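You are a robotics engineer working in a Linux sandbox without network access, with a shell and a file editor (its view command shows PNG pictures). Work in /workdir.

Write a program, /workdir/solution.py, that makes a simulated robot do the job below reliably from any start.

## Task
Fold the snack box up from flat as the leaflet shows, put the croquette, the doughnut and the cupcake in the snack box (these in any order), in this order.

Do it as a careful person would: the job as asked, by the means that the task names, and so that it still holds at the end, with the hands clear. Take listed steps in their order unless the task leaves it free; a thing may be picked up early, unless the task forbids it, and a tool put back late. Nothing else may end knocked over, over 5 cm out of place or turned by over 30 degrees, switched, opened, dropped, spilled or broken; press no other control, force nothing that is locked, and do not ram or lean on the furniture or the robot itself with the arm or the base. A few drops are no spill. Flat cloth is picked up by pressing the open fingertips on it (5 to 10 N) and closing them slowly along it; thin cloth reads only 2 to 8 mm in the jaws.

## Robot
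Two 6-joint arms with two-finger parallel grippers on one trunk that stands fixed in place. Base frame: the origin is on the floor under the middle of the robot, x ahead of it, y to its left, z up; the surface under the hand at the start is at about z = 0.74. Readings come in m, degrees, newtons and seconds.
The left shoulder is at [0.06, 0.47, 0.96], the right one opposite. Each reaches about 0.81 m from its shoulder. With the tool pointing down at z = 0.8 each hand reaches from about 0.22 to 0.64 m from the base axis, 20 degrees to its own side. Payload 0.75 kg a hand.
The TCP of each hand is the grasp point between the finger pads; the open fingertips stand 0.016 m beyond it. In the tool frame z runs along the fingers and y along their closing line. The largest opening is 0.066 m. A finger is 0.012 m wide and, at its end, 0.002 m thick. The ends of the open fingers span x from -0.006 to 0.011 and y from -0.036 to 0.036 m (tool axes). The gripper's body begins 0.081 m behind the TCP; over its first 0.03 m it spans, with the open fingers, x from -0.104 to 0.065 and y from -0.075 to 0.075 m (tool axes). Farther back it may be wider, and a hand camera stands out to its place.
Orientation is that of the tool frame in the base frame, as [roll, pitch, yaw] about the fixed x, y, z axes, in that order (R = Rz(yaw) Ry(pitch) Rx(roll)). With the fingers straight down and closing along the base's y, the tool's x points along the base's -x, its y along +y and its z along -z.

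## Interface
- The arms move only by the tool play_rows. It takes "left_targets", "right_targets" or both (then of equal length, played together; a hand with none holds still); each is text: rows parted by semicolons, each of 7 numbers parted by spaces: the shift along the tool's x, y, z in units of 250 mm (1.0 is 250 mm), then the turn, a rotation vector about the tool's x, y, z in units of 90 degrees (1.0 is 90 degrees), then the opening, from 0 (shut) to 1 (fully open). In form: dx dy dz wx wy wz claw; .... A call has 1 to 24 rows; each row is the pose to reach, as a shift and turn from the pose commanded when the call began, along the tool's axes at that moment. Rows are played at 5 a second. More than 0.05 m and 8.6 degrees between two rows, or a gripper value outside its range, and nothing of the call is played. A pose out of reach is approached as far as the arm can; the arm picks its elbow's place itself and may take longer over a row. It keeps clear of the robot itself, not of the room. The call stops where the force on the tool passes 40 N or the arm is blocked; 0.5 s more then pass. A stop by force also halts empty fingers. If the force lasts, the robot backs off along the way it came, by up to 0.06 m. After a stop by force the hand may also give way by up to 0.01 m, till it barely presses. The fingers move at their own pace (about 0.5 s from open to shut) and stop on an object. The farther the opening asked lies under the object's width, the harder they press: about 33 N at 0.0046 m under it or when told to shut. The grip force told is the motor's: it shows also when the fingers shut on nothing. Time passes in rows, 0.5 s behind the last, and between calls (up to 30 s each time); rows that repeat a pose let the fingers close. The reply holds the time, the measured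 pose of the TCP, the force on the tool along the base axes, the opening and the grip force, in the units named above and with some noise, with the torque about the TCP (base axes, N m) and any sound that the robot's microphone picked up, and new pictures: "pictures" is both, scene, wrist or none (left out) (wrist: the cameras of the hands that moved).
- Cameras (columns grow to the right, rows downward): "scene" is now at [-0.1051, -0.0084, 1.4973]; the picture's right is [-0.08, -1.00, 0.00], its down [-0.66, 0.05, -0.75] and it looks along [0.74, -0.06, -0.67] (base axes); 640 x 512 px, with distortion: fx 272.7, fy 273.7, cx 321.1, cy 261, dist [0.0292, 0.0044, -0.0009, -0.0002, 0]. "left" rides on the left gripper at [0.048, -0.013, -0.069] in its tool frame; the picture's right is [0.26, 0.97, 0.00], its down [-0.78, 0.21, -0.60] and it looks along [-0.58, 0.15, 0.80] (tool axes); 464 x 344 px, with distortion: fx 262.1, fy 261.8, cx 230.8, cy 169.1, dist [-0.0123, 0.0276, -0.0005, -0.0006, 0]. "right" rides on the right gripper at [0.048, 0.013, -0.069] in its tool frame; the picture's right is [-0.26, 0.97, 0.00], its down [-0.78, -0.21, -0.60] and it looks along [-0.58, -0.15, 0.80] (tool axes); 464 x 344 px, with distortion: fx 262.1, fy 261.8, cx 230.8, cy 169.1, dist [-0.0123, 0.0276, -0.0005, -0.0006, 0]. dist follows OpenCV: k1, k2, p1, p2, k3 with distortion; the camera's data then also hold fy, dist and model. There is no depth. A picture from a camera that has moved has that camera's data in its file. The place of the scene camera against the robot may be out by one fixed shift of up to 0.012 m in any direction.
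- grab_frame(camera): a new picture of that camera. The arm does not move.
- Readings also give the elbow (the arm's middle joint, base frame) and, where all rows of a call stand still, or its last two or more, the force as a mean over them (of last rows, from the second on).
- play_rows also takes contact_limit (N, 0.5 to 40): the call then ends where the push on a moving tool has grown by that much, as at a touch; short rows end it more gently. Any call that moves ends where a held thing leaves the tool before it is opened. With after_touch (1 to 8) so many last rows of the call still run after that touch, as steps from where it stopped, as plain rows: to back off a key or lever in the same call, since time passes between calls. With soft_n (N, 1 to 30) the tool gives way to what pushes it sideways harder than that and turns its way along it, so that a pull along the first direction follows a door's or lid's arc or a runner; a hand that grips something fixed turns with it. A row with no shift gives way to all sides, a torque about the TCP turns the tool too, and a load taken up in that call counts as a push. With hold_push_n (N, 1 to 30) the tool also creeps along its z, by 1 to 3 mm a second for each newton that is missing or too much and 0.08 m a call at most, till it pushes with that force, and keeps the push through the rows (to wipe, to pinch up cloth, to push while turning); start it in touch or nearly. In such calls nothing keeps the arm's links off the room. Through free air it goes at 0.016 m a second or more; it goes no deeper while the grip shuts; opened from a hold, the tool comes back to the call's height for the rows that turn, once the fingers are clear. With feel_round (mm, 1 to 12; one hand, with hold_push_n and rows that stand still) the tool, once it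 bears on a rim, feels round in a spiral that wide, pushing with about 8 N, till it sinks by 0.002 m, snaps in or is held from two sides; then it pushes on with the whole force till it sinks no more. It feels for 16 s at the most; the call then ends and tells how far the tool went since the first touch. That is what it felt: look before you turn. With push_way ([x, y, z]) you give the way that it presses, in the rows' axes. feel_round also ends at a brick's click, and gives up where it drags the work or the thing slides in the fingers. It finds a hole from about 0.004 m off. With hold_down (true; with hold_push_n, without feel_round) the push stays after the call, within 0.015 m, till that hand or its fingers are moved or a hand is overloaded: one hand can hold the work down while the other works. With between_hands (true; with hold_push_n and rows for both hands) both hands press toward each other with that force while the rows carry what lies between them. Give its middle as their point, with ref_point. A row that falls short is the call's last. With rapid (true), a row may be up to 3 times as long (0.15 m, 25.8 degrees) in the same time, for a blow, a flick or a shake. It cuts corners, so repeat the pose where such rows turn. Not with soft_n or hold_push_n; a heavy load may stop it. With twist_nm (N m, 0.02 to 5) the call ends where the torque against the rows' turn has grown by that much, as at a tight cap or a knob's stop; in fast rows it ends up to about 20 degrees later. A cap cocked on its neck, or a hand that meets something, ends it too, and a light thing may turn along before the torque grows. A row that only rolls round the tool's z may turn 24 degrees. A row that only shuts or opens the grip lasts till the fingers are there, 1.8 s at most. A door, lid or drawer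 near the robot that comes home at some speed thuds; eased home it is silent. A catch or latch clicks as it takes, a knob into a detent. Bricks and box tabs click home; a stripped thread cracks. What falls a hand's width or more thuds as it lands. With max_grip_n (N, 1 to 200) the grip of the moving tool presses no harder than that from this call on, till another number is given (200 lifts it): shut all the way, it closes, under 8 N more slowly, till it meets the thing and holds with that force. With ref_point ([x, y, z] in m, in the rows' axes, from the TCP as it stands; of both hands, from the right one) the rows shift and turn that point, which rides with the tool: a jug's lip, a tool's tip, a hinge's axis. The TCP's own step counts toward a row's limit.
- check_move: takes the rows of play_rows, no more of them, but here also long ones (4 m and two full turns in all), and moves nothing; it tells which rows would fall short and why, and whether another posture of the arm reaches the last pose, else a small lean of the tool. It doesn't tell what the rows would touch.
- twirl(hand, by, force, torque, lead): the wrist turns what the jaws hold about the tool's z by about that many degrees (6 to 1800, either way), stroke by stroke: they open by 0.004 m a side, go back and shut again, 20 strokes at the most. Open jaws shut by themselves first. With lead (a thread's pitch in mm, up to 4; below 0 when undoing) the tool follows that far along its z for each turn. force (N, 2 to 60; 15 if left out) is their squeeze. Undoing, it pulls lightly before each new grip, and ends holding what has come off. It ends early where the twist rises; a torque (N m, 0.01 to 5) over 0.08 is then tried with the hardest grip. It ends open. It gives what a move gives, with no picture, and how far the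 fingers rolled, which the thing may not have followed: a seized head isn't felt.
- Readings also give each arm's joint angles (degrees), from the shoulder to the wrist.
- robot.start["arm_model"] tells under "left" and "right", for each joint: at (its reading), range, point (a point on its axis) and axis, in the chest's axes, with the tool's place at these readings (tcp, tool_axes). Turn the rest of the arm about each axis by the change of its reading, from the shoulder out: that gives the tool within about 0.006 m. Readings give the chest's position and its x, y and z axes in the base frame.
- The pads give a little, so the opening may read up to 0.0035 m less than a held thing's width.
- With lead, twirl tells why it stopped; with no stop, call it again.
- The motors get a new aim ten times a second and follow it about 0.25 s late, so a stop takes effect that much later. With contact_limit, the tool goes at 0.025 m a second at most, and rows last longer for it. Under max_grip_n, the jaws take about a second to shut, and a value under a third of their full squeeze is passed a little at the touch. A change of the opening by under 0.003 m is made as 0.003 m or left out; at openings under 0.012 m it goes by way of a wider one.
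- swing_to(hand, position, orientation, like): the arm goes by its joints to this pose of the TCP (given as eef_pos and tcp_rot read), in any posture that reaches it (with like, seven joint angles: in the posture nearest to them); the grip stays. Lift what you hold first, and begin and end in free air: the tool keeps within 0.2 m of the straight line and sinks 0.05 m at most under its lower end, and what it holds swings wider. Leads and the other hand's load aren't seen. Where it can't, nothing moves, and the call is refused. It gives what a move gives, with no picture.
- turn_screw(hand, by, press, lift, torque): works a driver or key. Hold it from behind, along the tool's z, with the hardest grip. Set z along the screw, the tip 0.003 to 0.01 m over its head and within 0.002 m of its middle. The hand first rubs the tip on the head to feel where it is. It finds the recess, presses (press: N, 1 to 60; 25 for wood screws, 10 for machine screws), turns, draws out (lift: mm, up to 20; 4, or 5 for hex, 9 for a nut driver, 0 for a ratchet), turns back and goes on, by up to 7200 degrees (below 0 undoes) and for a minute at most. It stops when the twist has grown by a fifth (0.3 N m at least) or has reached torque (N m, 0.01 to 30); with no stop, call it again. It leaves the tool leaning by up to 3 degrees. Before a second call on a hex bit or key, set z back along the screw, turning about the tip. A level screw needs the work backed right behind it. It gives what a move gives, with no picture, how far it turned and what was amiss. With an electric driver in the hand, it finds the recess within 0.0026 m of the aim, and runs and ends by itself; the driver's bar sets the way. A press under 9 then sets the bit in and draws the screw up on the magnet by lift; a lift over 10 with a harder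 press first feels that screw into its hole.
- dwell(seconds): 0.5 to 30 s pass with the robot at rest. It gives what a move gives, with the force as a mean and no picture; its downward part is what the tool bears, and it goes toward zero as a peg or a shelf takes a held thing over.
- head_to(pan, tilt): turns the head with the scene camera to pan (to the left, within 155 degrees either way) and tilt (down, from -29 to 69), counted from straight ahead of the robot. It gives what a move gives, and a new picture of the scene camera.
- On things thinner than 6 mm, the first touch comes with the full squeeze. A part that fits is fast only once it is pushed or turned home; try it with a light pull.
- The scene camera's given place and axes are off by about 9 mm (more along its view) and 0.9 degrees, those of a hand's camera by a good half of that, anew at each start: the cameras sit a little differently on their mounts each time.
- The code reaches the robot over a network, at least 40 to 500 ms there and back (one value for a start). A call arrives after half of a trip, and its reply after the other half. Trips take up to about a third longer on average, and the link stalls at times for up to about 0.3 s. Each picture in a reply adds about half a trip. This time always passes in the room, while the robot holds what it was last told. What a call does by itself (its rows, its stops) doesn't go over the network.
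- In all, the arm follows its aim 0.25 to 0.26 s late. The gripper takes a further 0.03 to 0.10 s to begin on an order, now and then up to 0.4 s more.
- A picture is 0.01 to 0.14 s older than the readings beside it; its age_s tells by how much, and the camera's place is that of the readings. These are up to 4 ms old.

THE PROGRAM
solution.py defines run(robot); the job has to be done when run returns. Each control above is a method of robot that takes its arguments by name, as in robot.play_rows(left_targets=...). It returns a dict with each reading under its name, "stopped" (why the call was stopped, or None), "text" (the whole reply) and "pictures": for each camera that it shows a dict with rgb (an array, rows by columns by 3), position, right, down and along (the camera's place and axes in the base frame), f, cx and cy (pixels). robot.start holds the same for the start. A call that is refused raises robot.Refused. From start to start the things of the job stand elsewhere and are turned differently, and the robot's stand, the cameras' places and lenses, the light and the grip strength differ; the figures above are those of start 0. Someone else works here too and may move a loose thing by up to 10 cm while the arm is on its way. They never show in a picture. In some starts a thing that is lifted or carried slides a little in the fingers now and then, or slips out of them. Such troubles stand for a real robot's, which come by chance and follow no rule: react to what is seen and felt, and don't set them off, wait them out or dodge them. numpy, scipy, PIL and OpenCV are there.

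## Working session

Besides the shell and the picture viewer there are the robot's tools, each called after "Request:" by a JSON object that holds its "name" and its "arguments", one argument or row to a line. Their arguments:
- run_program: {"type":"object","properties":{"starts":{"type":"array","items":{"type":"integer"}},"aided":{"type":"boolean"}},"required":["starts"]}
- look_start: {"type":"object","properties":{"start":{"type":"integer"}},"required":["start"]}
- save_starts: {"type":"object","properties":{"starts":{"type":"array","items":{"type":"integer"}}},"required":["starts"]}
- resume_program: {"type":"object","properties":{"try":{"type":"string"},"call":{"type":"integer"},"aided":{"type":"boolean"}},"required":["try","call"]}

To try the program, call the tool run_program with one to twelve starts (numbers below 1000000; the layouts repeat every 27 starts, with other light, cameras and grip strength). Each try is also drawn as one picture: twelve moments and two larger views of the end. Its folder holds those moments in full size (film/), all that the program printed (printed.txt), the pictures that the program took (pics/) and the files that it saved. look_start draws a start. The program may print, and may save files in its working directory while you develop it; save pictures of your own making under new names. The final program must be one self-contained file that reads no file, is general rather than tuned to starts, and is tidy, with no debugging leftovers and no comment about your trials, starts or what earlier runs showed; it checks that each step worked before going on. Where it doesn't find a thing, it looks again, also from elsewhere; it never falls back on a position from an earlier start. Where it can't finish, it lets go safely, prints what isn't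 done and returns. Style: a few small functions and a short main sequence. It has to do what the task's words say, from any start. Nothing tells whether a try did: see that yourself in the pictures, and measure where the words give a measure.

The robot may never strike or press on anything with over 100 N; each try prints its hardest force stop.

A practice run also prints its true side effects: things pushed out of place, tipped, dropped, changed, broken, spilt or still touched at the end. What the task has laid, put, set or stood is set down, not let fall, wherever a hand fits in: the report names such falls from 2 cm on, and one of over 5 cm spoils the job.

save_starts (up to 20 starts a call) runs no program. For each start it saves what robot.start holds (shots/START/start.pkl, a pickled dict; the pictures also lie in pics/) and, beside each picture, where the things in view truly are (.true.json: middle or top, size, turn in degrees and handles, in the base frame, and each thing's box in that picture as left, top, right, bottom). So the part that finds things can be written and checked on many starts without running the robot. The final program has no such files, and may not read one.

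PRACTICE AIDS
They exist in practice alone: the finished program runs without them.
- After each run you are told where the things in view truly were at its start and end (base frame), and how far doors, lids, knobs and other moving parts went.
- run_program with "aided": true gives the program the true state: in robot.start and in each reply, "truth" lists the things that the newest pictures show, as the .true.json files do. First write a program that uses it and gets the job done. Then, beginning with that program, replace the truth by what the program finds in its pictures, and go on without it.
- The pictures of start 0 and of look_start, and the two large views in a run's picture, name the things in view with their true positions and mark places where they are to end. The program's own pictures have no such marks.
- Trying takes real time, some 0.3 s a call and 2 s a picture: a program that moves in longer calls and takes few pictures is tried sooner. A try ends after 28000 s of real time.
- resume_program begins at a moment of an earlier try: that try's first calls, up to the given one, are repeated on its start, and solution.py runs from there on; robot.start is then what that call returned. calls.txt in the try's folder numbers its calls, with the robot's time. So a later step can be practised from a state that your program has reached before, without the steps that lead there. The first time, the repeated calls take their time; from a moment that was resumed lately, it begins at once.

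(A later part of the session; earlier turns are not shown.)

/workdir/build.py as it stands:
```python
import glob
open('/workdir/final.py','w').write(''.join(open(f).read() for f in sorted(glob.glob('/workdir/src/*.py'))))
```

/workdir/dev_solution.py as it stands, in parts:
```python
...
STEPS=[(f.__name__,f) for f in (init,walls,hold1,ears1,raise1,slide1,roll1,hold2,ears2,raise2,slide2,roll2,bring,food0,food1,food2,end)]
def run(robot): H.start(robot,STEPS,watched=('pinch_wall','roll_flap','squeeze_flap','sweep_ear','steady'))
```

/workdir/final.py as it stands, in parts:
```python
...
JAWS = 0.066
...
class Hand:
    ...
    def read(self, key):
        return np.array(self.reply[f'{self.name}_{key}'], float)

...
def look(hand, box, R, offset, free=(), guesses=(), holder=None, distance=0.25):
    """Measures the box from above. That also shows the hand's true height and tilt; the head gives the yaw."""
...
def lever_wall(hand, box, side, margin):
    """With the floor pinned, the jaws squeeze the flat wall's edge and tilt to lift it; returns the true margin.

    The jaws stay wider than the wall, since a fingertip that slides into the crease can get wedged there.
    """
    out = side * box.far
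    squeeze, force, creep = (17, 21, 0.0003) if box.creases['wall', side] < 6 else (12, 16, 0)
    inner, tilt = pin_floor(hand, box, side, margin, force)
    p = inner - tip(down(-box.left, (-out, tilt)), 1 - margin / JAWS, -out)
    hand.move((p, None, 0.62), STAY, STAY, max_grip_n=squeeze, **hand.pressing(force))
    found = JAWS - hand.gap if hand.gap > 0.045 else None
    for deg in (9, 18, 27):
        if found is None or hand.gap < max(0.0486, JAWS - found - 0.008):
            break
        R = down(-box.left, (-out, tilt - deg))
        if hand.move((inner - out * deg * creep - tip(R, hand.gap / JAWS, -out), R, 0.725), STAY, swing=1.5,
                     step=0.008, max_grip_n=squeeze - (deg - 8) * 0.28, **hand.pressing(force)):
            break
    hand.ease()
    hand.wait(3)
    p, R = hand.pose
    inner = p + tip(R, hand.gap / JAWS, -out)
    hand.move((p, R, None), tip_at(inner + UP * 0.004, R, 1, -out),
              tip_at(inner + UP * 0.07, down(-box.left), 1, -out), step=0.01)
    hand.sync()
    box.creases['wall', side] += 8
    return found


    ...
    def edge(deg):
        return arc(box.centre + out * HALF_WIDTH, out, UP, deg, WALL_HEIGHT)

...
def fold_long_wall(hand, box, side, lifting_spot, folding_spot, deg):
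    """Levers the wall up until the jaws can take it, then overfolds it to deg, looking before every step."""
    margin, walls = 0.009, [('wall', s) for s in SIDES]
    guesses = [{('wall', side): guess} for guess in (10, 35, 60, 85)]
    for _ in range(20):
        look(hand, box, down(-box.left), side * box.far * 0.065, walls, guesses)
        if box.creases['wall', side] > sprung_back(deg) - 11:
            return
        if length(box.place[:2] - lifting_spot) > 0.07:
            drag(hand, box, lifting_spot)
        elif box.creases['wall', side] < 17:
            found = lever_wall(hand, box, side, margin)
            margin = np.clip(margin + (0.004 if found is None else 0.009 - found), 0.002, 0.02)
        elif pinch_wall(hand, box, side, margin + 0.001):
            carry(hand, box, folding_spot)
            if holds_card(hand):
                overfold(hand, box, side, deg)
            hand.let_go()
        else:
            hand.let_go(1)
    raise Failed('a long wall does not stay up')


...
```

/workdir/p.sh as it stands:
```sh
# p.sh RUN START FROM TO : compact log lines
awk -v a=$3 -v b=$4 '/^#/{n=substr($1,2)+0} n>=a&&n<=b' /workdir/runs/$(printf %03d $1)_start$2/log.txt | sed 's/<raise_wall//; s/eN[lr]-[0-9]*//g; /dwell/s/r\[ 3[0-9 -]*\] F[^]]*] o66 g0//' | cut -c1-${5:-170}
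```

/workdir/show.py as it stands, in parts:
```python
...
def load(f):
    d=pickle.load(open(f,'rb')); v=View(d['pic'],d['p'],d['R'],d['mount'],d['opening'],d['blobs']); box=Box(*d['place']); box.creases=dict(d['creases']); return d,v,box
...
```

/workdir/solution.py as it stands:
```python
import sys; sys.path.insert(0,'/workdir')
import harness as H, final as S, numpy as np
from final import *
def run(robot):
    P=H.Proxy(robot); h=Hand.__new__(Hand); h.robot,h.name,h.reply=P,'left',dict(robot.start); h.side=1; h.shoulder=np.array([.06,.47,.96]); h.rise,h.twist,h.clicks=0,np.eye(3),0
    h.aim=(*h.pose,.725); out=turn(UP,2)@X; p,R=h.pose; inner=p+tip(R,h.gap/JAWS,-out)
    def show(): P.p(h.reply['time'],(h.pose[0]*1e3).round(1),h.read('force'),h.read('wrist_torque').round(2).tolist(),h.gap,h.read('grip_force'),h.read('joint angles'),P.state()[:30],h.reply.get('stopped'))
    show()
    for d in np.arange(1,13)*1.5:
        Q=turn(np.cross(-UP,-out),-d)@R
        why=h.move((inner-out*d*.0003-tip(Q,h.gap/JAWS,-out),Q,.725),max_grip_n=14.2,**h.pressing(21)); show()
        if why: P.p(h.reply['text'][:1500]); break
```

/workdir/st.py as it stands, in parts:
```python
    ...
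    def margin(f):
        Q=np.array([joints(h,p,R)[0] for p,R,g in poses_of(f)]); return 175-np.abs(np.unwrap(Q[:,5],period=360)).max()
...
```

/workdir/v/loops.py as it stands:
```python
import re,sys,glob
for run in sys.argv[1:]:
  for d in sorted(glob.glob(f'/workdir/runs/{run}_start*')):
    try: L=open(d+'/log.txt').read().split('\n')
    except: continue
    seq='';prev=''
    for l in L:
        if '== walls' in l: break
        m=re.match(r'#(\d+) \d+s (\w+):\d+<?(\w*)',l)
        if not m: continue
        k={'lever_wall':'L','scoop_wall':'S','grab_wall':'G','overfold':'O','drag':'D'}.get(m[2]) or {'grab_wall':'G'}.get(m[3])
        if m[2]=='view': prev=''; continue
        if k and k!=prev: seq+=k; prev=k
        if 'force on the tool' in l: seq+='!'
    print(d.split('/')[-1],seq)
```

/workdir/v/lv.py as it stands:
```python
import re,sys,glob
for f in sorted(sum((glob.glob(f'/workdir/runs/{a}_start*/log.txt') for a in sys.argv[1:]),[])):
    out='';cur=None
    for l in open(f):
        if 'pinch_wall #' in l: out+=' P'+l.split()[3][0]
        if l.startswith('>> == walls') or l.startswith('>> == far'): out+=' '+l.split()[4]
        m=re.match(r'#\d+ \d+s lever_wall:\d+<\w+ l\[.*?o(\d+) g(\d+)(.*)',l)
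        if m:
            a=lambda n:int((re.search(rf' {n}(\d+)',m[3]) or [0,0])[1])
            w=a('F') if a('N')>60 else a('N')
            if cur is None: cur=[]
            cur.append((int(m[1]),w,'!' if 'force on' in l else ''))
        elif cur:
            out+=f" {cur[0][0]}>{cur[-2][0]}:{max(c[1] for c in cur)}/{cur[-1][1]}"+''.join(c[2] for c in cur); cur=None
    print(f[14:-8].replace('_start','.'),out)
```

```bash
cd /workdir && cat runs/091*/out.txt | cut -c1-400
```

```text
430.3 [481.6 305.2 761.6] [10.3  1.  24.6] [0.17, 0.81, -0.07] 0.0534 16.2 [ 22.1  34.4   0.  101.   -2.6  37.9 -64.6] [397 305 y2] F11 N84 eNl-5 None
431.3 [480.7 305.1 762.5] [11.9  0.6 22.8] [0.19, 0.72, -0.12] 0.0532 16.0 [ 22.4  33.7   0.  102.5  -3.8  35.8 -63.4] [396 305 y2] F13 N84 eNl-5 None
432.4 [478.1 304.7 763. ] [10.9  0.1 22.2] [0.16, 0.61, -0.03] 0.0517 11.2 [ 22.8  33.1   0.  103.8  -4.8  34.3 -62.3] [393 304 y2] F12 N84 eNl-5 None
433.5 [477.2 304.3 763.6] [11.2  0.7 22.1] [0.16, 0.68, -0.06] 0.0513 10.1 [ 23.1  32.2   0.  105.6  -6.4  31.7 -60.5] [393 304 y2] F14 N84 eNl-5 None
434.5 [476.4 304.3 764.3] [10.7  0.2 21.3] [0.19, 0.65, -0.04] 0.0513 9.5 [ 23.5  31.6   0.  106.9  -8.   29.8 -58.8] [393 304 y2] F16 N84 eNl-5 None
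435.5 [475.  303.8 765. ] [11.4  0.8 20.8] [0.19, 0.65, -0.07] 0.0513 9.2 [ 23.8  31.1   0.  108.2  -9.6  27.9 -57. ] [392 304 y2] F17 N84 eNl-5 None
436.6 [474.  303.7 765.6] [10.9  3.4 22.8] [0.21, 0.64, -0.04] 0.0512 8.6 [ 24.3  30.5   0.  109.5 -12.5  26.  -54. ] [392 304 y2] F19 N84 eNl-5 None
437.8 [472.9 303.2 766.3] [11.5  0.5 21.1] [0.15, 0.58, -0.2] 0.0512 8.6 [ 24.8  30.    0.  110.9 -15.6  24.1 -50.6] [391 304 y2] F21 N84 eNl-5 None
438.9 [472.2 303.  766.7] [10.6  0.5 22.2] [0.17, 0.62, -0.05] 0.051 8.0 [ 25.1  29.5   0.  112.1 -18.4  22.3 -47.7] [391 304 y2] F22 N84 eNl-5 None
440.2 [471.3 302.8 767.5] [11.4 -0.5 20.4] [0.21, 0.48, -0.14] 0.0508 8.1 [ 25.5  29.1   0.  113.4 -22.1  20.4 -43.9] [391 304 y2] F24 N84 eNl-5 None
441.3 [470.1 302.6 767.8] [ 9.9  1.1 22.2] [0.19, 0.56, -0.08] 0.0508 7.8 [ 26.1  28.7   0.  114.5 -27.   19.2 -38.6] [390 304 y2] F25 N84 eNl-5 None
442.4 [468.4 302.1 768.5] [ 9.2  1.3 21.7] [0.18, 0.53, -0.17] 0.0507 7.2 [ 26.6  28.3   0.  115.9 -33.1  17.5 -32.2] [390 304 y2] F27 N84 eNl-5 None
443.6 [466.9 301.9 768.9] [10.6  0.4 20.4] [0.19, 0.4, 0.02] 0.0505 6.9 [ 27.   28.    0.  117.1 -38.6  16.2 -26.4] [389 304 y2] F28 N84 eNl-5 None
```

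```bash
cd /workdir && sed -i 's/R, 0.725), STAY, swing=1.5,/R, 0.725), STAY, swing=0.7,/' src/d_walls.py && python3 build.py && diff final.py final_089.py; sed "s/watched=(/until='walls',watched=(/" dev_solution.py > solution.py; python3 - <<'E'
import json,glob,re
rows=[]
for s in range(27):
    T={}
    for f in glob.glob(f'/workdir/shots/{s}/**/*.true.json',recursive=True):
        j=json.load(open(f)); j=j if isinstance(j,list) else j.get('things',j)
        for t in j: T[t['name']]=t
    if not T: continue
    b=T['snack box']['centre']; l=T.get('snack box leaflet')
    print(s,[round(v,2) for v in b[:2]], l and ([round(v,2) for v in l['centre'][:2]],l.get('yaw'), l.get('size') if s<2 else ''),end=' | ')
E
```

```text
672c672
<         if hand.move((inner - out * deg * creep - tip(R, hand.gap / JAWS, -out), R, 0.725), STAY, swing=0.7,
---
>         if hand.move((inner - out * deg * creep - tip(R, hand.gap / JAWS, -out), R, 0.725), STAY, swing=1.5,
795c795
<     for _ in range(20):
---
>     for _ in range(16):
0 [0.48, 0.1] None | 1 [0.39, 0.16] None | 2 [0.42, 0.1] None | 3 [0.35, 0.1] None | 4 [0.43, 0.04] None | 5 [0.48, 0.2] None | 6 [0.39, 0.1] None | 7 [0.33, 0.1] None | 8 [0.38, 0.18] None | 9 [0.41, 0.25] None | 10 [0.43, 0.25] None | 11 [0.38, 0.15] None | 12 [0.39, 0.22] None | 13 [0.37, 0.14] None | 14 [0.41, 0.0] None | 15 [0.34, 0.15] None | 16 [0.37, 0.2] None | 17 [0.48, 0.12] None | 18 [0.42, 0.17] None | 19 [0.49, 0.2] None | 20 [0.47, 0.19] None | 21 [0.32, 0.12] None | 22 [0.45, 0.17] None | 23 [0.42, 0.09] None | 24 [0.35, 0.18] None | 25 [0.38, 0.04] None | 26 [0.45, 0.15] None | 
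```

Request:
{"name": "run_program", "arguments": {
  "starts": [1027,1029,20,7],
  "aided": true
}}

```text
start 1027: the program ran to its end; ended at 314 s after 176 calls; force stops 0; side effects: none; picture: runs/092_start1027/film.png
truly, at the start (base frame, m): snack box middle [0.386, 0.157, 0.741], turned -69.0 degrees; croquette middle [0.473, -0.162, 0.759], turned -86.0 degrees; snack box inside top [0.39, 0.158, 0.743], turned -69.0 degrees; doughnut middle [0.388, -0.167, 0.756], turned -86.0 degrees; cupcake middle [0.3, -0.174, 0.763], turned -86.0 degrees; snack box left outer wall middle [0.342, 0.271, 0.741], turned to 0.0 degrees (shut 90.0, open 0.0); snack box front wall middle [0.302, 0.124, 0.741], turned to 0.0 degrees (shut 90.0, open 0.0); snack box back wall middle [0.471, 0.189, 0.741], turned to 0.0 degrees (shut 90.0, open 0.0); snack box left wall top middle [0.333, 0.297, 0.741], turned to 0.0 degrees (shut 90.0, open 0.0); snack box left front ear middle [0.258, 0.241, 0.741], turned to 0.0 degrees (shut 90.0, open 0.0); snack box left back ear middle [0.425, 0.305, 0.741], turned to 0.0 degrees (shut 90.0, open 0.0); snack box left inner wall middle [0.323, 0.322, 0.741], turned to 0.0 degrees (shut 90.0, open 0.0); snack box right outer wall middle [0.43, 0.043, 0.741], turned to 0.0 degrees (shut 90.0, open 0.0); snack box right front ear middle [0.347, 0.009, 0.741], turned to 0.0 degrees (shut 90.0, open 0.0); snack box right wall top middle [0.44, 0.017, 0.741], turned to 0.0 degrees (shut 90.0, open 0.0); snack box right back ear middle [0.514, 0.073, 0.741], turned to 0.0 degrees (shut 90.0, open 0.0)
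truly, at the end (base frame, m): snack box middle [0.395, 0.305, 0.741], turned -91.0 degrees; croquette middle [0.473, -0.162, 0.759], turned -86.0 degrees; snack box inside top [0.399, 0.305, 0.743], turned -91.0 degrees; doughnut middle [0.388, -0.167, 0.756], turned -86.0 degrees; cupcake middle [0.3, -0.174, 0.763], turned -86.0 degrees; snack box left back ear middle [0.47, 0.428, 0.763], turned to 0.2 degrees (shut 90.0, open 0.0); snack box back wall middle [0.468, 0.304, 0.765], turned to 74.1 degrees (shut 90.0, open 0.0); snack box left outer wall middle [0.397, 0.428, 0.742], turned to 0.2 degrees (shut 90.0, open 0.0); snack box left wall top middle [0.398, 0.455, 0.742], turned to -0.1 degrees (shut 90.0, open 0.0); snack box left front ear middle [0.324, 0.43, 0.764], turned to -9.7 degrees (shut 90.0, open 0.0); snack box left inner wall middle [0.398, 0.482, 0.742], turned to -0.0 degrees (shut 90.0, open 0.0); snack box front wall middle [0.327, 0.307, 0.766], turned to 85.0 degrees (shut 90.0, open 0.0); snack box right back ear middle [0.466, 0.18, 0.763], turned to 0.3 degrees (shut 90.0, open 0.0); snack box right outer wall middle [0.393, 0.183, 0.742], turned to 0.2 degrees (shut 90.0, open 0.0); snack box right front ear middle [0.32, 0.183, 0.764], turned to -9.7 degrees (shut 90.0, open 0.0); snack box right wall top middle [0.393, 0.156, 0.742], turned to -0.0 degrees (shut 90.0, open 0.0)
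truly, parts that move: snack box left outer wall turns from 90 (shut) to 0 (open) degrees: 0 at the start, 0 to 0.9 on the way, 0.2 at the end; snack box front wall turns from 90 (shut) to 0 (open) degrees: 0 at the start, 0 to 147 on the way, 85 at the end; snack box back wall turns from 90 (shut) to 0 (open) degrees: 0 at the start, 0 to 127.1 on the way, 74.1 at the end; snack box left wall top turns from 90 (shut) to 0 (open) degrees: 0 at the start, -0.1 to 0 on the way, -0.1 at the end; snack box left front ear turns from 90 (shut) to 0 (open) degrees: 0 at the start, -24.5 to 0 on the way, -9.7 at the end; snack box left back ear turns from 90 (shut) to 0 (open) degrees: 0 at the start, 0 to 0.4 on the way, 0.2 at the end; snack box left inner wall turns from 90 (shut) to 0 (open) degrees: 0 at the start, 0 to 0 on the way, -0 at the end; snack box right outer wall turns from 90 (shut) to 0 (open) degrees: 0 at the start, 0 to 0.6 on the way, 0.2 at the end

start 1029: the program ran to its end; ended at 514 s after 295 calls; force stops 1, the hardest at 40 N; side effects: none; picture: runs/092_start1029/film.png
truly, at the start (base frame, m): snack box middle [0.355, 0.101, 0.741], turned 69.0 degrees; croquette middle [0.458, -0.357, 0.759], turned -43.0 degrees; snack box inside top [0.351, 0.103, 0.743], turned 69.0 degrees; doughnut middle [0.4, -0.419, 0.756], turned -43.0 degrees; cupcake middle [0.34, -0.483, 0.763], turned -43.0 degrees; snack box left outer wall middle [0.311, -0.013, 0.741], turned to 0.0 degrees (shut 90.0, open 0.0); snack box left wall top middle [0.301, -0.039, 0.741], turned to 0.0 degrees (shut 90.0, open 0.0); snack box left front ear middle [0.394, -0.047, 0.741], turned to 0.0 degrees (shut 90.0, open 0.0); snack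 box left inner wall middle [0.292, -0.064, 0.741], turned to 0.0 degrees (shut 90.0, open 0.0); snack box front wall middle [0.44, 0.069, 0.741], turned to 0.0 degrees (shut 90.0, open 0.0); snack box left back ear middle [0.227, 0.017, 0.741], turned to 0.0 degrees (shut 90.0, open 0.0); snack box back wall middle [0.27, 0.134, 0.741], turned to 0.0 degrees (shut 90.0, open 0.0); cake tray middle [0.4, -0.419, 0.746], turned -43.0 degrees; snack box right outer wall middle [0.399, 0.216, 0.741], turned to 0.0 degrees (shut 90.0, open 0.0); snack box right front ear middle [0.483, 0.186, 0.741], turned to 0.0 degrees (shut 90.0, open 0.0); snack box leaflet middle [0.65, 0.022, 0.873], turned -92.0 degrees
truly, at the end (base frame, m): snack box middle [0.401, 0.314, 0.741], turned 90.0 degrees; croquette middle [0.458, -0.357, 0.759], turned -43.0 degrees; snack box inside top [0.397, 0.314, 0.743], turned 90.0 degrees; doughnut middle [0.4, -0.419, 0.756], turned -43.0 degrees; cupcake middle [0.34, -0.483, 0.763], turned -43.0 degrees; snack box right front ear middle [0.474, 0.438, 0.763], turned to 0.4 degrees (shut 90.0, open 0.0); snack box front wall middle [0.474, 0.314, 0.765], turned to 73.7 degrees (shut 90.0, open 0.0); snack box right outer wall middle [0.401, 0.437, 0.742], turned to 0.2 degrees (shut 90.0, open 0.0); snack box right wall top middle [0.401, 0.464, 0.742], turned to -0.0 degrees (shut 90.0, open 0.0); snack box back wall middle [0.332, 0.315, 0.766], turned to 83.7 degrees (shut 90.0, open 0.0); snack box right back ear middle [0.328, 0.439, 0.764], turned to -7.9 degrees (shut 90.0, open 0.0); snack box right inner wall middle [0.401, 0.491, 0.742], turned to -0.0 degrees (shut 90.0, open 0.0); snack box left front ear middle [0.473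, 0.19, 0.763], turned to 0.2 degrees (shut 90.0, open 0.0); snack box left outer wall middle [0.4, 0.192, 0.742], turned to 0.2 degrees (shut 90.0, open 0.0); cake tray middle [0.4, -0.419, 0.746], turned -43.0 degrees; snack box left back ear middle [0.327, 0.191, 0.764], turned to -7.9 degrees (shut 90.0, open 0.0)
truly, parts that move: snack box left outer wall turns from 90 (shut) to 0 (open) degrees: 0 at the start, 0 to 0.5 on the way, 0.2 at the end; snack box left wall top turns from 90 (shut) to 0 (open) degrees: 0 at the start, -0.1 to 0 on the way, -0.1 at the end; snack box left front ear turns from 90 (shut) to 0 (open) degrees: 0 at the start, 0 to 0.5 on the way, 0.2 at the end; snack box left inner wall turns from 90 (shut) to 0 (open) degrees: 0 at the start, 0 to 0 on the way, -0 at the end; snack box front wall turns from 90 (shut) to 0 (open) degrees: 0 at the start, -0.1 to 126.1 on the way, 73.7 at the end; snack box left back ear turns from 90 (shut) to 0 (open) degrees: 0 at the start, -21.2 to 0.2 on the way, -7.9 at the end; snack box back wall turns from 90 (shut) to 0 (open) degrees: 0 at the start, 0 to 145.8 on the way, 83.7 at the end; snack box right outer wall turns from 90 (shut) to 0 (open) degrees: 0 at the start, 0 to 0.8 on the way, 0.2 at the end

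start 20: the program ran to its end; ended at 344 s after 182 calls; force stops 0; side effects: none; picture: runs/092_start20/film.png
truly, at the start (base frame, m): snack box middle [0.471, 0.186, 0.741], turned -76.0 degrees; croquette middle [0.548, -0.37, 0.759], turned -170.0 degrees; snack box inside top [0.475, 0.187, 0.743], turned -76.0 degrees; doughnut middle [0.533, -0.287, 0.756], turned -170.0 degrees; cupcake middle [0.517, -0.2, 0.763], turned -170.0 degrees; snack box front wall middle [0.383, 0.165, 0.741], turned to 0.0 degrees (shut 90.0, open 0.0); cake tray middle [0.533, -0.287, 0.746], turned -170.0 degrees; snack box right front ear middle [0.413, 0.044, 0.741], turned to 0.0 degrees (shut 90.0, open 0.0); snack box left front ear middle [0.355, 0.286, 0.741], turned to 0.0 degrees (shut 90.0, open 0.0); snack box right outer wall middle [0.499, 0.067, 0.741], turned to 0.0 degrees (shut 90.0, open 0.0); snack box right wall top middle [0.506, 0.04, 0.741], turned to 0.0 degrees (shut 90.0, open 0.0); snack box left outer wall middle [0.442, 0.305, 0.741], turned to 0.0 degrees (shut 90.0, open 0.0); snack box right inner wall middle [0.512, 0.014, 0.741], turned to 0.0 degrees (shut 90.0, open 0.0); snack box left wall top middle [0.436, 0.332, 0.741], turned to 0.0 degrees (shut 90.0, open 0.0); snack box back wall middle [0.559, 0.207, 0.741], turned to 0.0 degrees (shut 90.0, open 0.0); snack box left inner wall middle [0.429, 0.358, 0.741], turned to 0.0 degrees (shut 90.0, open 0.0)
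truly, at the end (base frame, m): snack box middle [0.44, 0.307, 0.741], turned -89.0 degrees; croquette middle [0.548, -0.37, 0.759], turned -170.0 degrees; snack box inside top [0.444, 0.307, 0.743], turned -89.0 degrees; doughnut middle [0.533, -0.287, 0.756], turned -170.0 degrees; cupcake middle [0.517, -0.2, 0.763], turned -170.0 degrees; snack box left back ear middle [0.511, 0.432, 0.764], turned to 0.3 degrees (shut 90.0, open 0.0); snack box back wall middle [0.512, 0.307, 0.765], turned to 75.3 degrees (shut 90.0, open 0.0); snack box left outer wall middle [0.439, 0.429, 0.742], turned to 0.1 degrees (shut 90.0, open 0.0); snack box left wall top middle [0.439, 0.457, 0.742], turned to -0.0 degrees (shut 90.0, open 0.0); snack box left front ear middle [0.369, 0.43, 0.764], turned to -0.9 degrees (shut 90.0, open 0.0); snack box left inner wall middle [0.438, 0.484, 0.742], turned to -0.0 degrees (shut 90.0, open 0.0); snack box front wall middle [0.371, 0.306, 0.766], turned to 83.2 degrees (shut 90.0, open 0.0); snack box right back ear middle [0.513, 0.183, 0.764], turned to 0.1 degrees (shut 90.0, open 0.0); snack box right outer wall middle [0.441, 0.184, 0.742], turned to 0.2 degrees (shut 90.0, open 0.0); snack box right front ear middle [0.371, 0.182, 0.764], turned to -0.9 degrees (shut 90.0, open 0.0); snack box right wall top middle [0.441, 0.157, 0.742], turned to -0.1 degrees (shut 90.0, open 0.0)
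truly, parts that move: snack box front wall turns from 90 (shut) to 0 (open) degrees: 0 at the start, 0 to 143.4 on the way, 83.2 at the end; snack box right front ear turns from 90 (shut) to 0 (open) degrees: 0 at the start, -14.6 to 0.3 on the way, -0.9 at the end; snack box left front ear turns from 90 (shut) to 0 (open) degrees: 0 at the start, -14.6 to 0.1 on the way, -0.9 at the end; snack box right outer wall turns from 90 (shut) to 0 (open) degrees: 0 at the start, 0 to 0.5 on the way, 0.2 at the end; snack box right wall top turns from 90 (shut) to 0 (open) degrees: 0 at the start, -0.1 to 0 on the way, -0.1 at the end; snack box left outer wall turns from 90 (shut) to 0 (open) degrees: 0 at the start, 0 to 0.7 on the way, 0.1 at the end; snack box right inner wall turns from 90 (shut) to 0 (open) degrees: 0 at the start, 0 to 0 on the way, -0 at the end; snack box left wall top turns from 90 (shut) to 0 (open) degrees: 0 at the start, 0 to 0 on the way, -0 at the end

start 7: the program ran to its end; ended at 355 s after 178 calls; force stops 0; side effects: none; picture: runs/092_start7/film.png
truly, at the start (base frame, m): snack box middle [0.327, 0.101, 0.741], turned -131.0 degrees; croquette middle [0.375, -0.237, 0.759], turned 59.0 degrees; snack box inside top [0.33, 0.098, 0.743], turned -131.0 degrees; doughnut middle [0.448, -0.281, 0.756], turned 59.0 degrees; cupcake middle [0.523, -0.327, 0.763], turned 59.0 degrees; snack box right outer wall middle [0.246, 0.009, 0.741], turned to 0.0 degrees (shut 90.0, open 0.0); cake tray middle [0.448, -0.281, 0.746], turned 59.0 degrees; snack box right wall top middle [0.228, -0.012, 0.741], turned to 0.0 degrees (shut 90.0, open 0.0); snack box right back ear middle [0.311, -0.052, 0.741],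 turned to 0.0 degrees (shut 90.0, open 0.0); snack box back wall middle [0.395, 0.041, 0.741], turned to 0.0 degrees (shut 90.0, open 0.0); snack box right inner wall middle [0.21, -0.032, 0.741], turned to 0.0 degrees (shut 90.0, open 0.0); snack box front wall middle [0.259, 0.16, 0.741], turned to 0.0 degrees (shut 90.0, open 0.0); snack box left outer wall middle [0.408, 0.192, 0.741], turned to 0.0 degrees (shut 90.0, open 0.0); snack box left back ear middle [0.476, 0.135, 0.741], turned to 0.0 degrees (shut 90.0, open 0.0); snack box left front ear middle [0.342, 0.253, 0.741], turned to 0.0 degrees (shut 90.0, open 0.0); snack box left wall top middle [0.426, 0.213, 0.741], turned to 0.0 degrees (shut 90.0, open 0.0)
truly, at the end (base frame, m): snack box middle [0.404, 0.311, 0.741], turned -89.0 degrees; croquette middle [0.375, -0.237, 0.759], turned 59.0 degrees; snack box inside top [0.408, 0.311, 0.743], turned -89.0 degrees; doughnut middle [0.448, -0.281, 0.756], turned 59.0 degrees; cupcake middle [0.523, -0.327, 0.763], turned 59.0 degrees; snack box left back ear middle [0.474, 0.436, 0.764], turned to 0.3 degrees (shut 90.0, open 0.0); snack box back wall middle [0.476, 0.312, 0.765], turned to 75.1 degrees (shut 90.0, open 0.0); snack box left outer wall middle [0.402, 0.433, 0.742], turned to 0.2 degrees (shut 90.0, open 0.0); snack box left wall top middle [0.402, 0.461, 0.742], turned to -0.1 degrees (shut 90.0, open 0.0); snack box left front ear middle [0.331, 0.434, 0.764], turned to -4.7 degrees (shut 90.0, open 0.0); snack box front wall middle [0.335, 0.31, 0.766], turned to 83.6 degrees (shut 90.0, open 0.0); snack box left inner wall middle [0.402, 0.488, 0.742], turned to -0.0 degrees (shut 90.0, open 0.0); snack box right back ear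 middle [0.477, 0.188, 0.764], turned to 0.3 degrees (shut 90.0, open 0.0); snack box right outer wall middle [0.405, 0.188, 0.742], turned to 0.1 degrees (shut 90.0, open 0.0); snack box right front ear middle [0.334, 0.186, 0.764], turned to -4.7 degrees (shut 90.0, open 0.0); snack box right wall top middle [0.405, 0.161, 0.742], turned to -0.1 degrees (shut 90.0, open 0.0)
truly, parts that move: snack box right outer wall turns from 90 (shut) to 0 (open) degrees: 0 at the start, 0 to 1.1 on the way, 0.1 at the end; snack box right wall top turns from 90 (shut) to 0 (open) degrees: 0 at the start, -0.1 to 0 on the way, -0.1 at the end; snack box right back ear turns from 90 (shut) to 0 (open) degrees: 0 at the start, 0 to 0.9 on the way, 0.3 at the end; snack box back wall turns from 90 (shut) to 0 (open) degrees: 0 at the start, 0 to 128.6 on the way, 75.1 at the end; snack box right inner wall turns from 90 (shut) to 0 (open) degrees: 0 at the start, 0 to 0 on the way, -0 at the end; snack box front wall turns from 90 (shut) to 0 (open) degrees: 0 at the start, 0 to 144.2 on the way, 83.6 at the end; snack box left outer wall turns from 90 (shut) to 0 (open) degrees: 0 at the start, 0 to 1 on the way, 0.2 at the end; snack box left back ear turns from 90 (shut) to 0 (open) degrees: 0 at the start, 0 to 0.8 on the way, 0.3 at the end
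```

```bash
cd /workdir && python3 v/loops.py 092; python3 v/lv.py 092
```

```text
092_start1027 DLLSOLLSO
092_start1029 DLLSOLL!LDLLDSSO
092_start20 DLLSOLLSO
092_start7 DLLSOLLSO
092.1027  57>54:32/14 60>55:50/25 P1 51>50:30/12 57>54:45/22 P1 314s
092.1029  56>54:34/15 59>52:49/25 P1 49>46:0/0 48>43:0/0 41>41:0/0 58>55:33/14 55>50:45/22 P0 P1 514s
092.20  57>54:34/15 58>50:45/22 P1 54>52:32/14 58>52:48/24 P1 344s
092.7  54>52:33/14 57>52:48/25 P1 55>52:33/14 58>52:49/24 P1 355s
```

```bash
cd /workdir && ./p.sh 92 1029 88 222 140 | grep -v "settle\|view:\|touch_down" | sed 's/<lever_wall//; s/<fold_long_wall//; s/r\[ 3.*o66 g0//; s/ N8[0-9]//' | awk '{ if ($3 ~ /pin_floor:647/) {a=$0; next} if (a!="") {print a; a=""} print}' | head -90
```

```text
#88 167s overfold:786 l[374 310 26] F[ 1 1 18] o2 g33  [403 305 y-1] N146   
#89 170s overfold:787 l[341 307 45] F[-6 3 34] o2 g33 [403 305 y-1] N94   
#90 172s let_go:551 l[332 313 112] F[-1 0 -2] o26 g0 [403 305 y-1]   
>>  look#92 d[5 4] y1 dz2 w[-0.2 0.1] q0.89 F1/1/86
>>  look#94 d[3 1] y1 dz3 w[-0.3 0.9] q0.97 F-3/1 N74/86
#99 188s pin_floor:643 l[497 301 21] F[-10 4 25] o66 g0 [405 305 y-1]  
#105 196s pin_floor:647 l[494 301 23] F[10 0 23] o64 g0 [405 304 y-1]  
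#106 197s pin_floor:653 l[491 301 23] F[ 6 2 21] o64 g0 [402 304 y-1]  
#107 198s pin_floor:653 l[491 301 22] F[ 5 3 21] o64 g0 [400 304 y-1]  
#108 199s pin_floor:653 l[491 301 21] F[ 5 3 23] o64 g0 [400 304 y-1]  
#109 200s pin_floor:653 l[491 301 21] F[ 4 3 22] o64 g0 [400 304 y-1]  
#110 201s pin_floor:653 l[491 301 20] F[ 5 3 22] o64 g0 [400 304 y-1]  
#111 202s pin_floor:653 l[491 301 20] F[ 5 3 22] o64 g0 [400 304 y-1]  
#112 204s pin_floor:653 l[492 301 19] F[ 5 2 22] o65 g0 [400 304 y-1]  
#113 205s pin_floor:653 l[492 302 18] F[ 5 1 22] o64 g0 [400 304 y-1]  
#114 206s pin_floor:653 l[492 302 18] F[ 5 3 23] o65 g0 [400 304 y-1]  
#115 207s pin_floor:653 l[492 302 17] F[ 5 3 22] o65 g0 [400 304 y-1]  
#116 208s pin_floor:653 l[492 302 17] F[ 5 3 22] o65 g0 [400 304 y-1]  
#117 209s pin_floor:653 l[493 302 16] F[ 5 2 21] o65 g0 [399 304 y-1]  
#118 210s pin_floor:653 l[492 302 17] F[-1 3 23] o66 g0 [399 304 y-1]  
#119 212s lever_wall:666 l[491 302 16] F[ 9 0 21] o49 g14 [400 304 y-1]  
#120 216s lever_wall:672 l[483 301 20] F[ 7 1 29] o46 g0 [396 303 y0]  
#121 220s lever_wall:676 l[483 300 20] F[ 7 2 27] o46 g0  [395 303 y0]  
#122 223s lever_wall:679 l[469 312 77] F[ 0 1 -1] o66 g0 [376 307 y1]   
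>>  look#124 d[0 1] y0 dz3 w[-0.1 1.4] q0.98 F-3/0 N74/85
#131 236s pin_floor:643 l[456 306 20] F[-12 5 25] o66 g0 [376 307 y1]  
#137 244s pin_floor:647 l[452 306 23] F[11 2 21] o64 g0 [375 307 y1]   
#138 246s pin_floor:653 l[452 306 23] F[ 9 1 24] o64 g0 [374 307 y1]   
#139 247s pin_floor:653 l[449 306 22] F[ 8 1 22] o64 g0 [372 306 y1]   
#140 248s pin_floor:653 l[446 305 21] F[ 5 2 20] o64 g0 [369 306 y1]  
#141 249s pin_floor:653 l[447 305 21] F[ 5 4 22] o64 g0 [369 306 y1]  
#142 250s pin_floor:653 l[447 305 21] F[ 5 3 23] o64 g0 [369 306 y1]  
#143 251s pin_floor:653 l[447 305 20] F[ 6 3 22] o64 g0 [368 306 y1]  
#144 252s pin_floor:653 l[447 305 19] F[ 6 3 23] o64 g0 [368 306 y1]  
#145 253s pin_floor:653 l[448 306 19] F[ 6 3 23] o64 g0 [368 306 y1]  
#146 254s pin_floor:653 l[448 306 18] F[ 6 2 23] o64 g0 [368 306 y1]  
#147 256s pin_floor:653 l[448 306 18] F[ 2 3 22] o65 g0 [368 306 y1]  
#148 257s lever_wall:666 l[448 305 18] F[ 7 2 22] o48 g9 [363 304 y1]  
#149 261s lever_wall:676 l[448 305 18] F[ 6 0 23] o43 g8  [362 304 y1]  
#150 264s lever_wall:679 l[440 321 79] F[ 0 1 -1] o66 g0 [348 310 y2]   
>>  look#152 d[ 4 -3] y-0 dz6 w[-0.3 0.5] q0.94 F-0/0 N74/85
#159 277s pin_floor:643 l[436 304 20] F[-9 4 24] o66 g2 [348 310 y2]  
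#165 286s pin_floor:647 l[432 304 22] F[10 3 22] o64 g0 [347 310 y2]  
#166 287s pin_floor:653 l[430 303 22] F[0 1 3] o65 g0 [344 310 y2]  stopped in row 2 (left hand): the force on the tool passe
#167 289s lever_wall:666 l[404 302 21] F[ 2 -1 3] o41 g0 [334 309 y2]   
#168 292s lever_wall:676 l[404 302 21] F[4 0 1] o41 g0  [333 309 y2]   
#169 295s lever_wall:679 l[411 302 82] F[-1 1 -3] o66 g0 [325 309 y2]   
>>  look#171 d[2 1] y-0 dz3 w[0. 0.9] q0.98 F-3/0 N74/84
#178 308s drag:629 l[323 366 18] F[-4 2 18] o0 g26 [324 309 y2]   
#179 310s drag:630 l[390 364 18] F[-6 1 9] o0 g26 [376 308 y-2]   
#180 312s drag:633 l[383 368 96] F[-1 0 -2] o0 g26 [376 308 y-2]   
>>  look#182 d[2 0] y1 dz2 w[-0.2 0.7] q0.98 F-5/0 N74/84
#187 323s pin_floor:643 l[465 302 21] F[-7 4 24] o66 g1 [377 307 y-2]  
#193 331s pin_floor:647 l[462 302 23] F[12 0 20] o64 g0 [377 307 y-2]  
#194 332s pin_floor:653 l[458 302 22] F[ 7 1 22] o64 g0 [373 307 y-2]  
#195 333s pin_floor:653 l[458 302 22] F[ 6 2 23] o64 g0 [372 307 y-2]  
#196 335s pin_floor:653 l[458 302 21] F[ 4 2 24] o64 g0 [372 307 y-2]  
#197 336s pin_floor:653 l[458 302 21] F[ 6 1 23] o64 g0 [372 307 y-2]  
#198 337s pin_floor:653 l[458 302 20] F[ 6 2 22] o64 g0 [372 307 y-2]  
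#199 338s pin_floor:653 l[458 302 20] F[ 6 2 23] o64 g0 [372 307 y-2]  
#200 339s pin_floor:653 l[459 302 19] F[ 6 2 22] o64 g0 [371 307 y-2]  
#201 340s pin_floor:653 l[459 303 19] F[ 6 2 22] o64 g0 [371 306 y-2]  
#202 341s pin_floor:653 l[459 303 18] F[ 7 1 22] o64 g0 [371 306 y-2]  
#203 342s pin_floor:653 l[458 303 17] F[ 7 3 22] o64 g0 [370 306 y-2]  
#204 344s pin_floor:653 l[459 303 17] F[ 5 3 23] o65 g0 [370 306 y-2]  
#205 345s pin_floor:653 l[459 303 16] F[ 1 2 23] o66 g1 [369 306 y-2]  
#206 346s lever_wall:666 l[458 303 16] F[11 0 22] o58 g15 [371 306 y-2]  
#207 350s lever_wall:672 l[455 302 21] F[11 0 24] o57 g14 [371 306 y-2] F11  
#208 354s lever_wall:672 l[450 301 25] F[10 0 25] o56 g13 [370 306 y-1] F23  
#209 357s lever_wall:672 l[446 300 29] F[12 1 24] o55 g10 [368 306 y-1] F33   
#210 361s lever_wall:676 l[446 300 29] F[12 1 24] o55 g10  [368 306 y-1] F33   
#211 364s lever_wall:679 l[441 317 84] F[-3 1 1] o66 g0 [350 318 y0] F14   
>>  look#213 d[ 3 -5] y-0 dz6 w[-0.1 0.2] q0.93 F12/14 N74/84
#220 378s pin_floor:643 l[437 308 20] F[-6 3 18] o66 g0 [350 318 y0] F14  
```

```bash
cd /workdir && python3 - <<'E'
p='src/d_walls.py'; s=open(p).read()
def rep(a,b):
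    global s
    assert a in s,a
    s=s.replace(a,b)
rep("found = JAWS - hand.gap if hand.gap > 0.045 else None","found = JAWS - hand.gap if hand.gap > 0.0495 else None")
rep("""lift it; returns the true margin.

    The jaws stay wider than the wall, since a fingertip that slides into the crease can get wedged there.
""","""lift it.

    The jaws stay wider than the wall, since a fingertip that slides into the crease can get wedged there.
    Returns the true margin, or None if a fingertip slipped or missed the edge.
""")
rep("    for _ in range(20):\n        look(","    for attempt in range(20):\n        look(")
rep("            margin = np.clip(margin + (0.004 if found is None else 0.009 - found), 0.002, 0.02)\n","            margin = margin + 0.6 * (0.009 - found) if found else (0.009, 0.013, 0.006)[attempt % 3]\n")
open(p,'w').write(s)
E
python3 build.py; sed -n '/^def lever_wall/,/^def about/p' final.py; sed -n '/^def fold_long_wall(/,/^def fold_long_walls/p' final.py
```

```text
def lever_wall(hand, box, side, margin):
    """With the floor pinned, the jaws squeeze the flat wall's edge and tilt to lift it.

    The jaws stay wider than the wall, since a fingertip that slides into the crease can get wedged there.
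    Returns the true margin, or None if a fingertip slipped or missed the edge.
    """
    out = side * box.far
    squeeze, force, creep = (17, 21, 0.0003) if box.creases['wall', side] < 6 else (12, 16, 0)
    inner, tilt = pin_floor(hand, box, side, margin, force)
    p = inner - tip(down(-box.left, (-out, tilt)), 1 - margin / JAWS, -out)
    hand.move((p, None, 0.62), STAY, STAY, max_grip_n=squeeze, **hand.pressing(force))
    found = JAWS - hand.gap if hand.gap > 0.0495 else None
    for deg in (9, 18, 27):
        if found is None or hand.gap < max(0.0486, JAWS - found - 0.008):
            break
        R = down(-box.left, (-out, tilt - deg))
        if hand.move((inner - out * deg * creep - tip(R, hand.gap / JAWS, -out), R, 0.725), STAY, swing=0.7,
                     step=0.008, max_grip_n=squeeze - (deg - 8) * 0.28, **hand.pressing(force)):
            break
    hand.ease()
    hand.wait(3)
    p, R = hand.pose
    inner = p + tip(R, hand.gap / JAWS, -out)
    hand.move((p, R, None), tip_at(inner + UP * 0.004, R, 1, -out),
              tip_at(inner + UP * 0.07, down(-box.left), 1, -out), step=0.01)
    hand.sync()
    box.creases['wall', side] += 8
    return found


def about_crease(hand, crease, out, deg):
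def fold_long_wall(hand, box, side, lifting_spot, folding_spot, deg):
    """Levers the wall up until the jaws can take it, then overfolds it to deg, looking before every step."""
    margin, walls = 0.009, [('wall', s) for s in SIDES]
    guesses = [{('wall', side): guess} for guess in (10, 35, 60, 85)]
    for attempt in range(20):
        look(hand, box, down(-box.left), side * box.far * 0.065, walls, guesses)
        if box.creases['wall', side] > sprung_back(deg) - 11:
            return
        if length(box.place[:2] - lifting_spot) > 0.07:
            drag(hand, box, lifting_spot)
        elif box.creases['wall', side] < 17:
            found = lever_wall(hand, box, side, margin)
            margin = margin + 0.6 * (0.009 - found) if found else (0.009, 0.013, 0.006)[attempt % 3]
        elif pinch_wall(hand, box, side, margin + 0.001):
            carry(hand, box, folding_spot)
            if holds_card(hand):
                overfold(hand, box, side, deg)
            hand.let_go()
        else:
            hand.let_go(1)
    raise Failed('a long wall does not stay up')


def fold_long_walls(hand, box):
```

```bash
cd /workdir && cp final.py solution.py && cp final.py final_093.py && rm -rf src_093 && cp -r src src_093 && cat > v/unaided.py <<'E'
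import sys,glob
for run in sys.argv[1:]:
  for d in sorted(glob.glob(f'/workdir/runs/{run}_start*')): print(d.split('/')[-1], open(d+'/printed.txt').read().strip().replace('\n',' | '))
E
```

```text
(no output)
```

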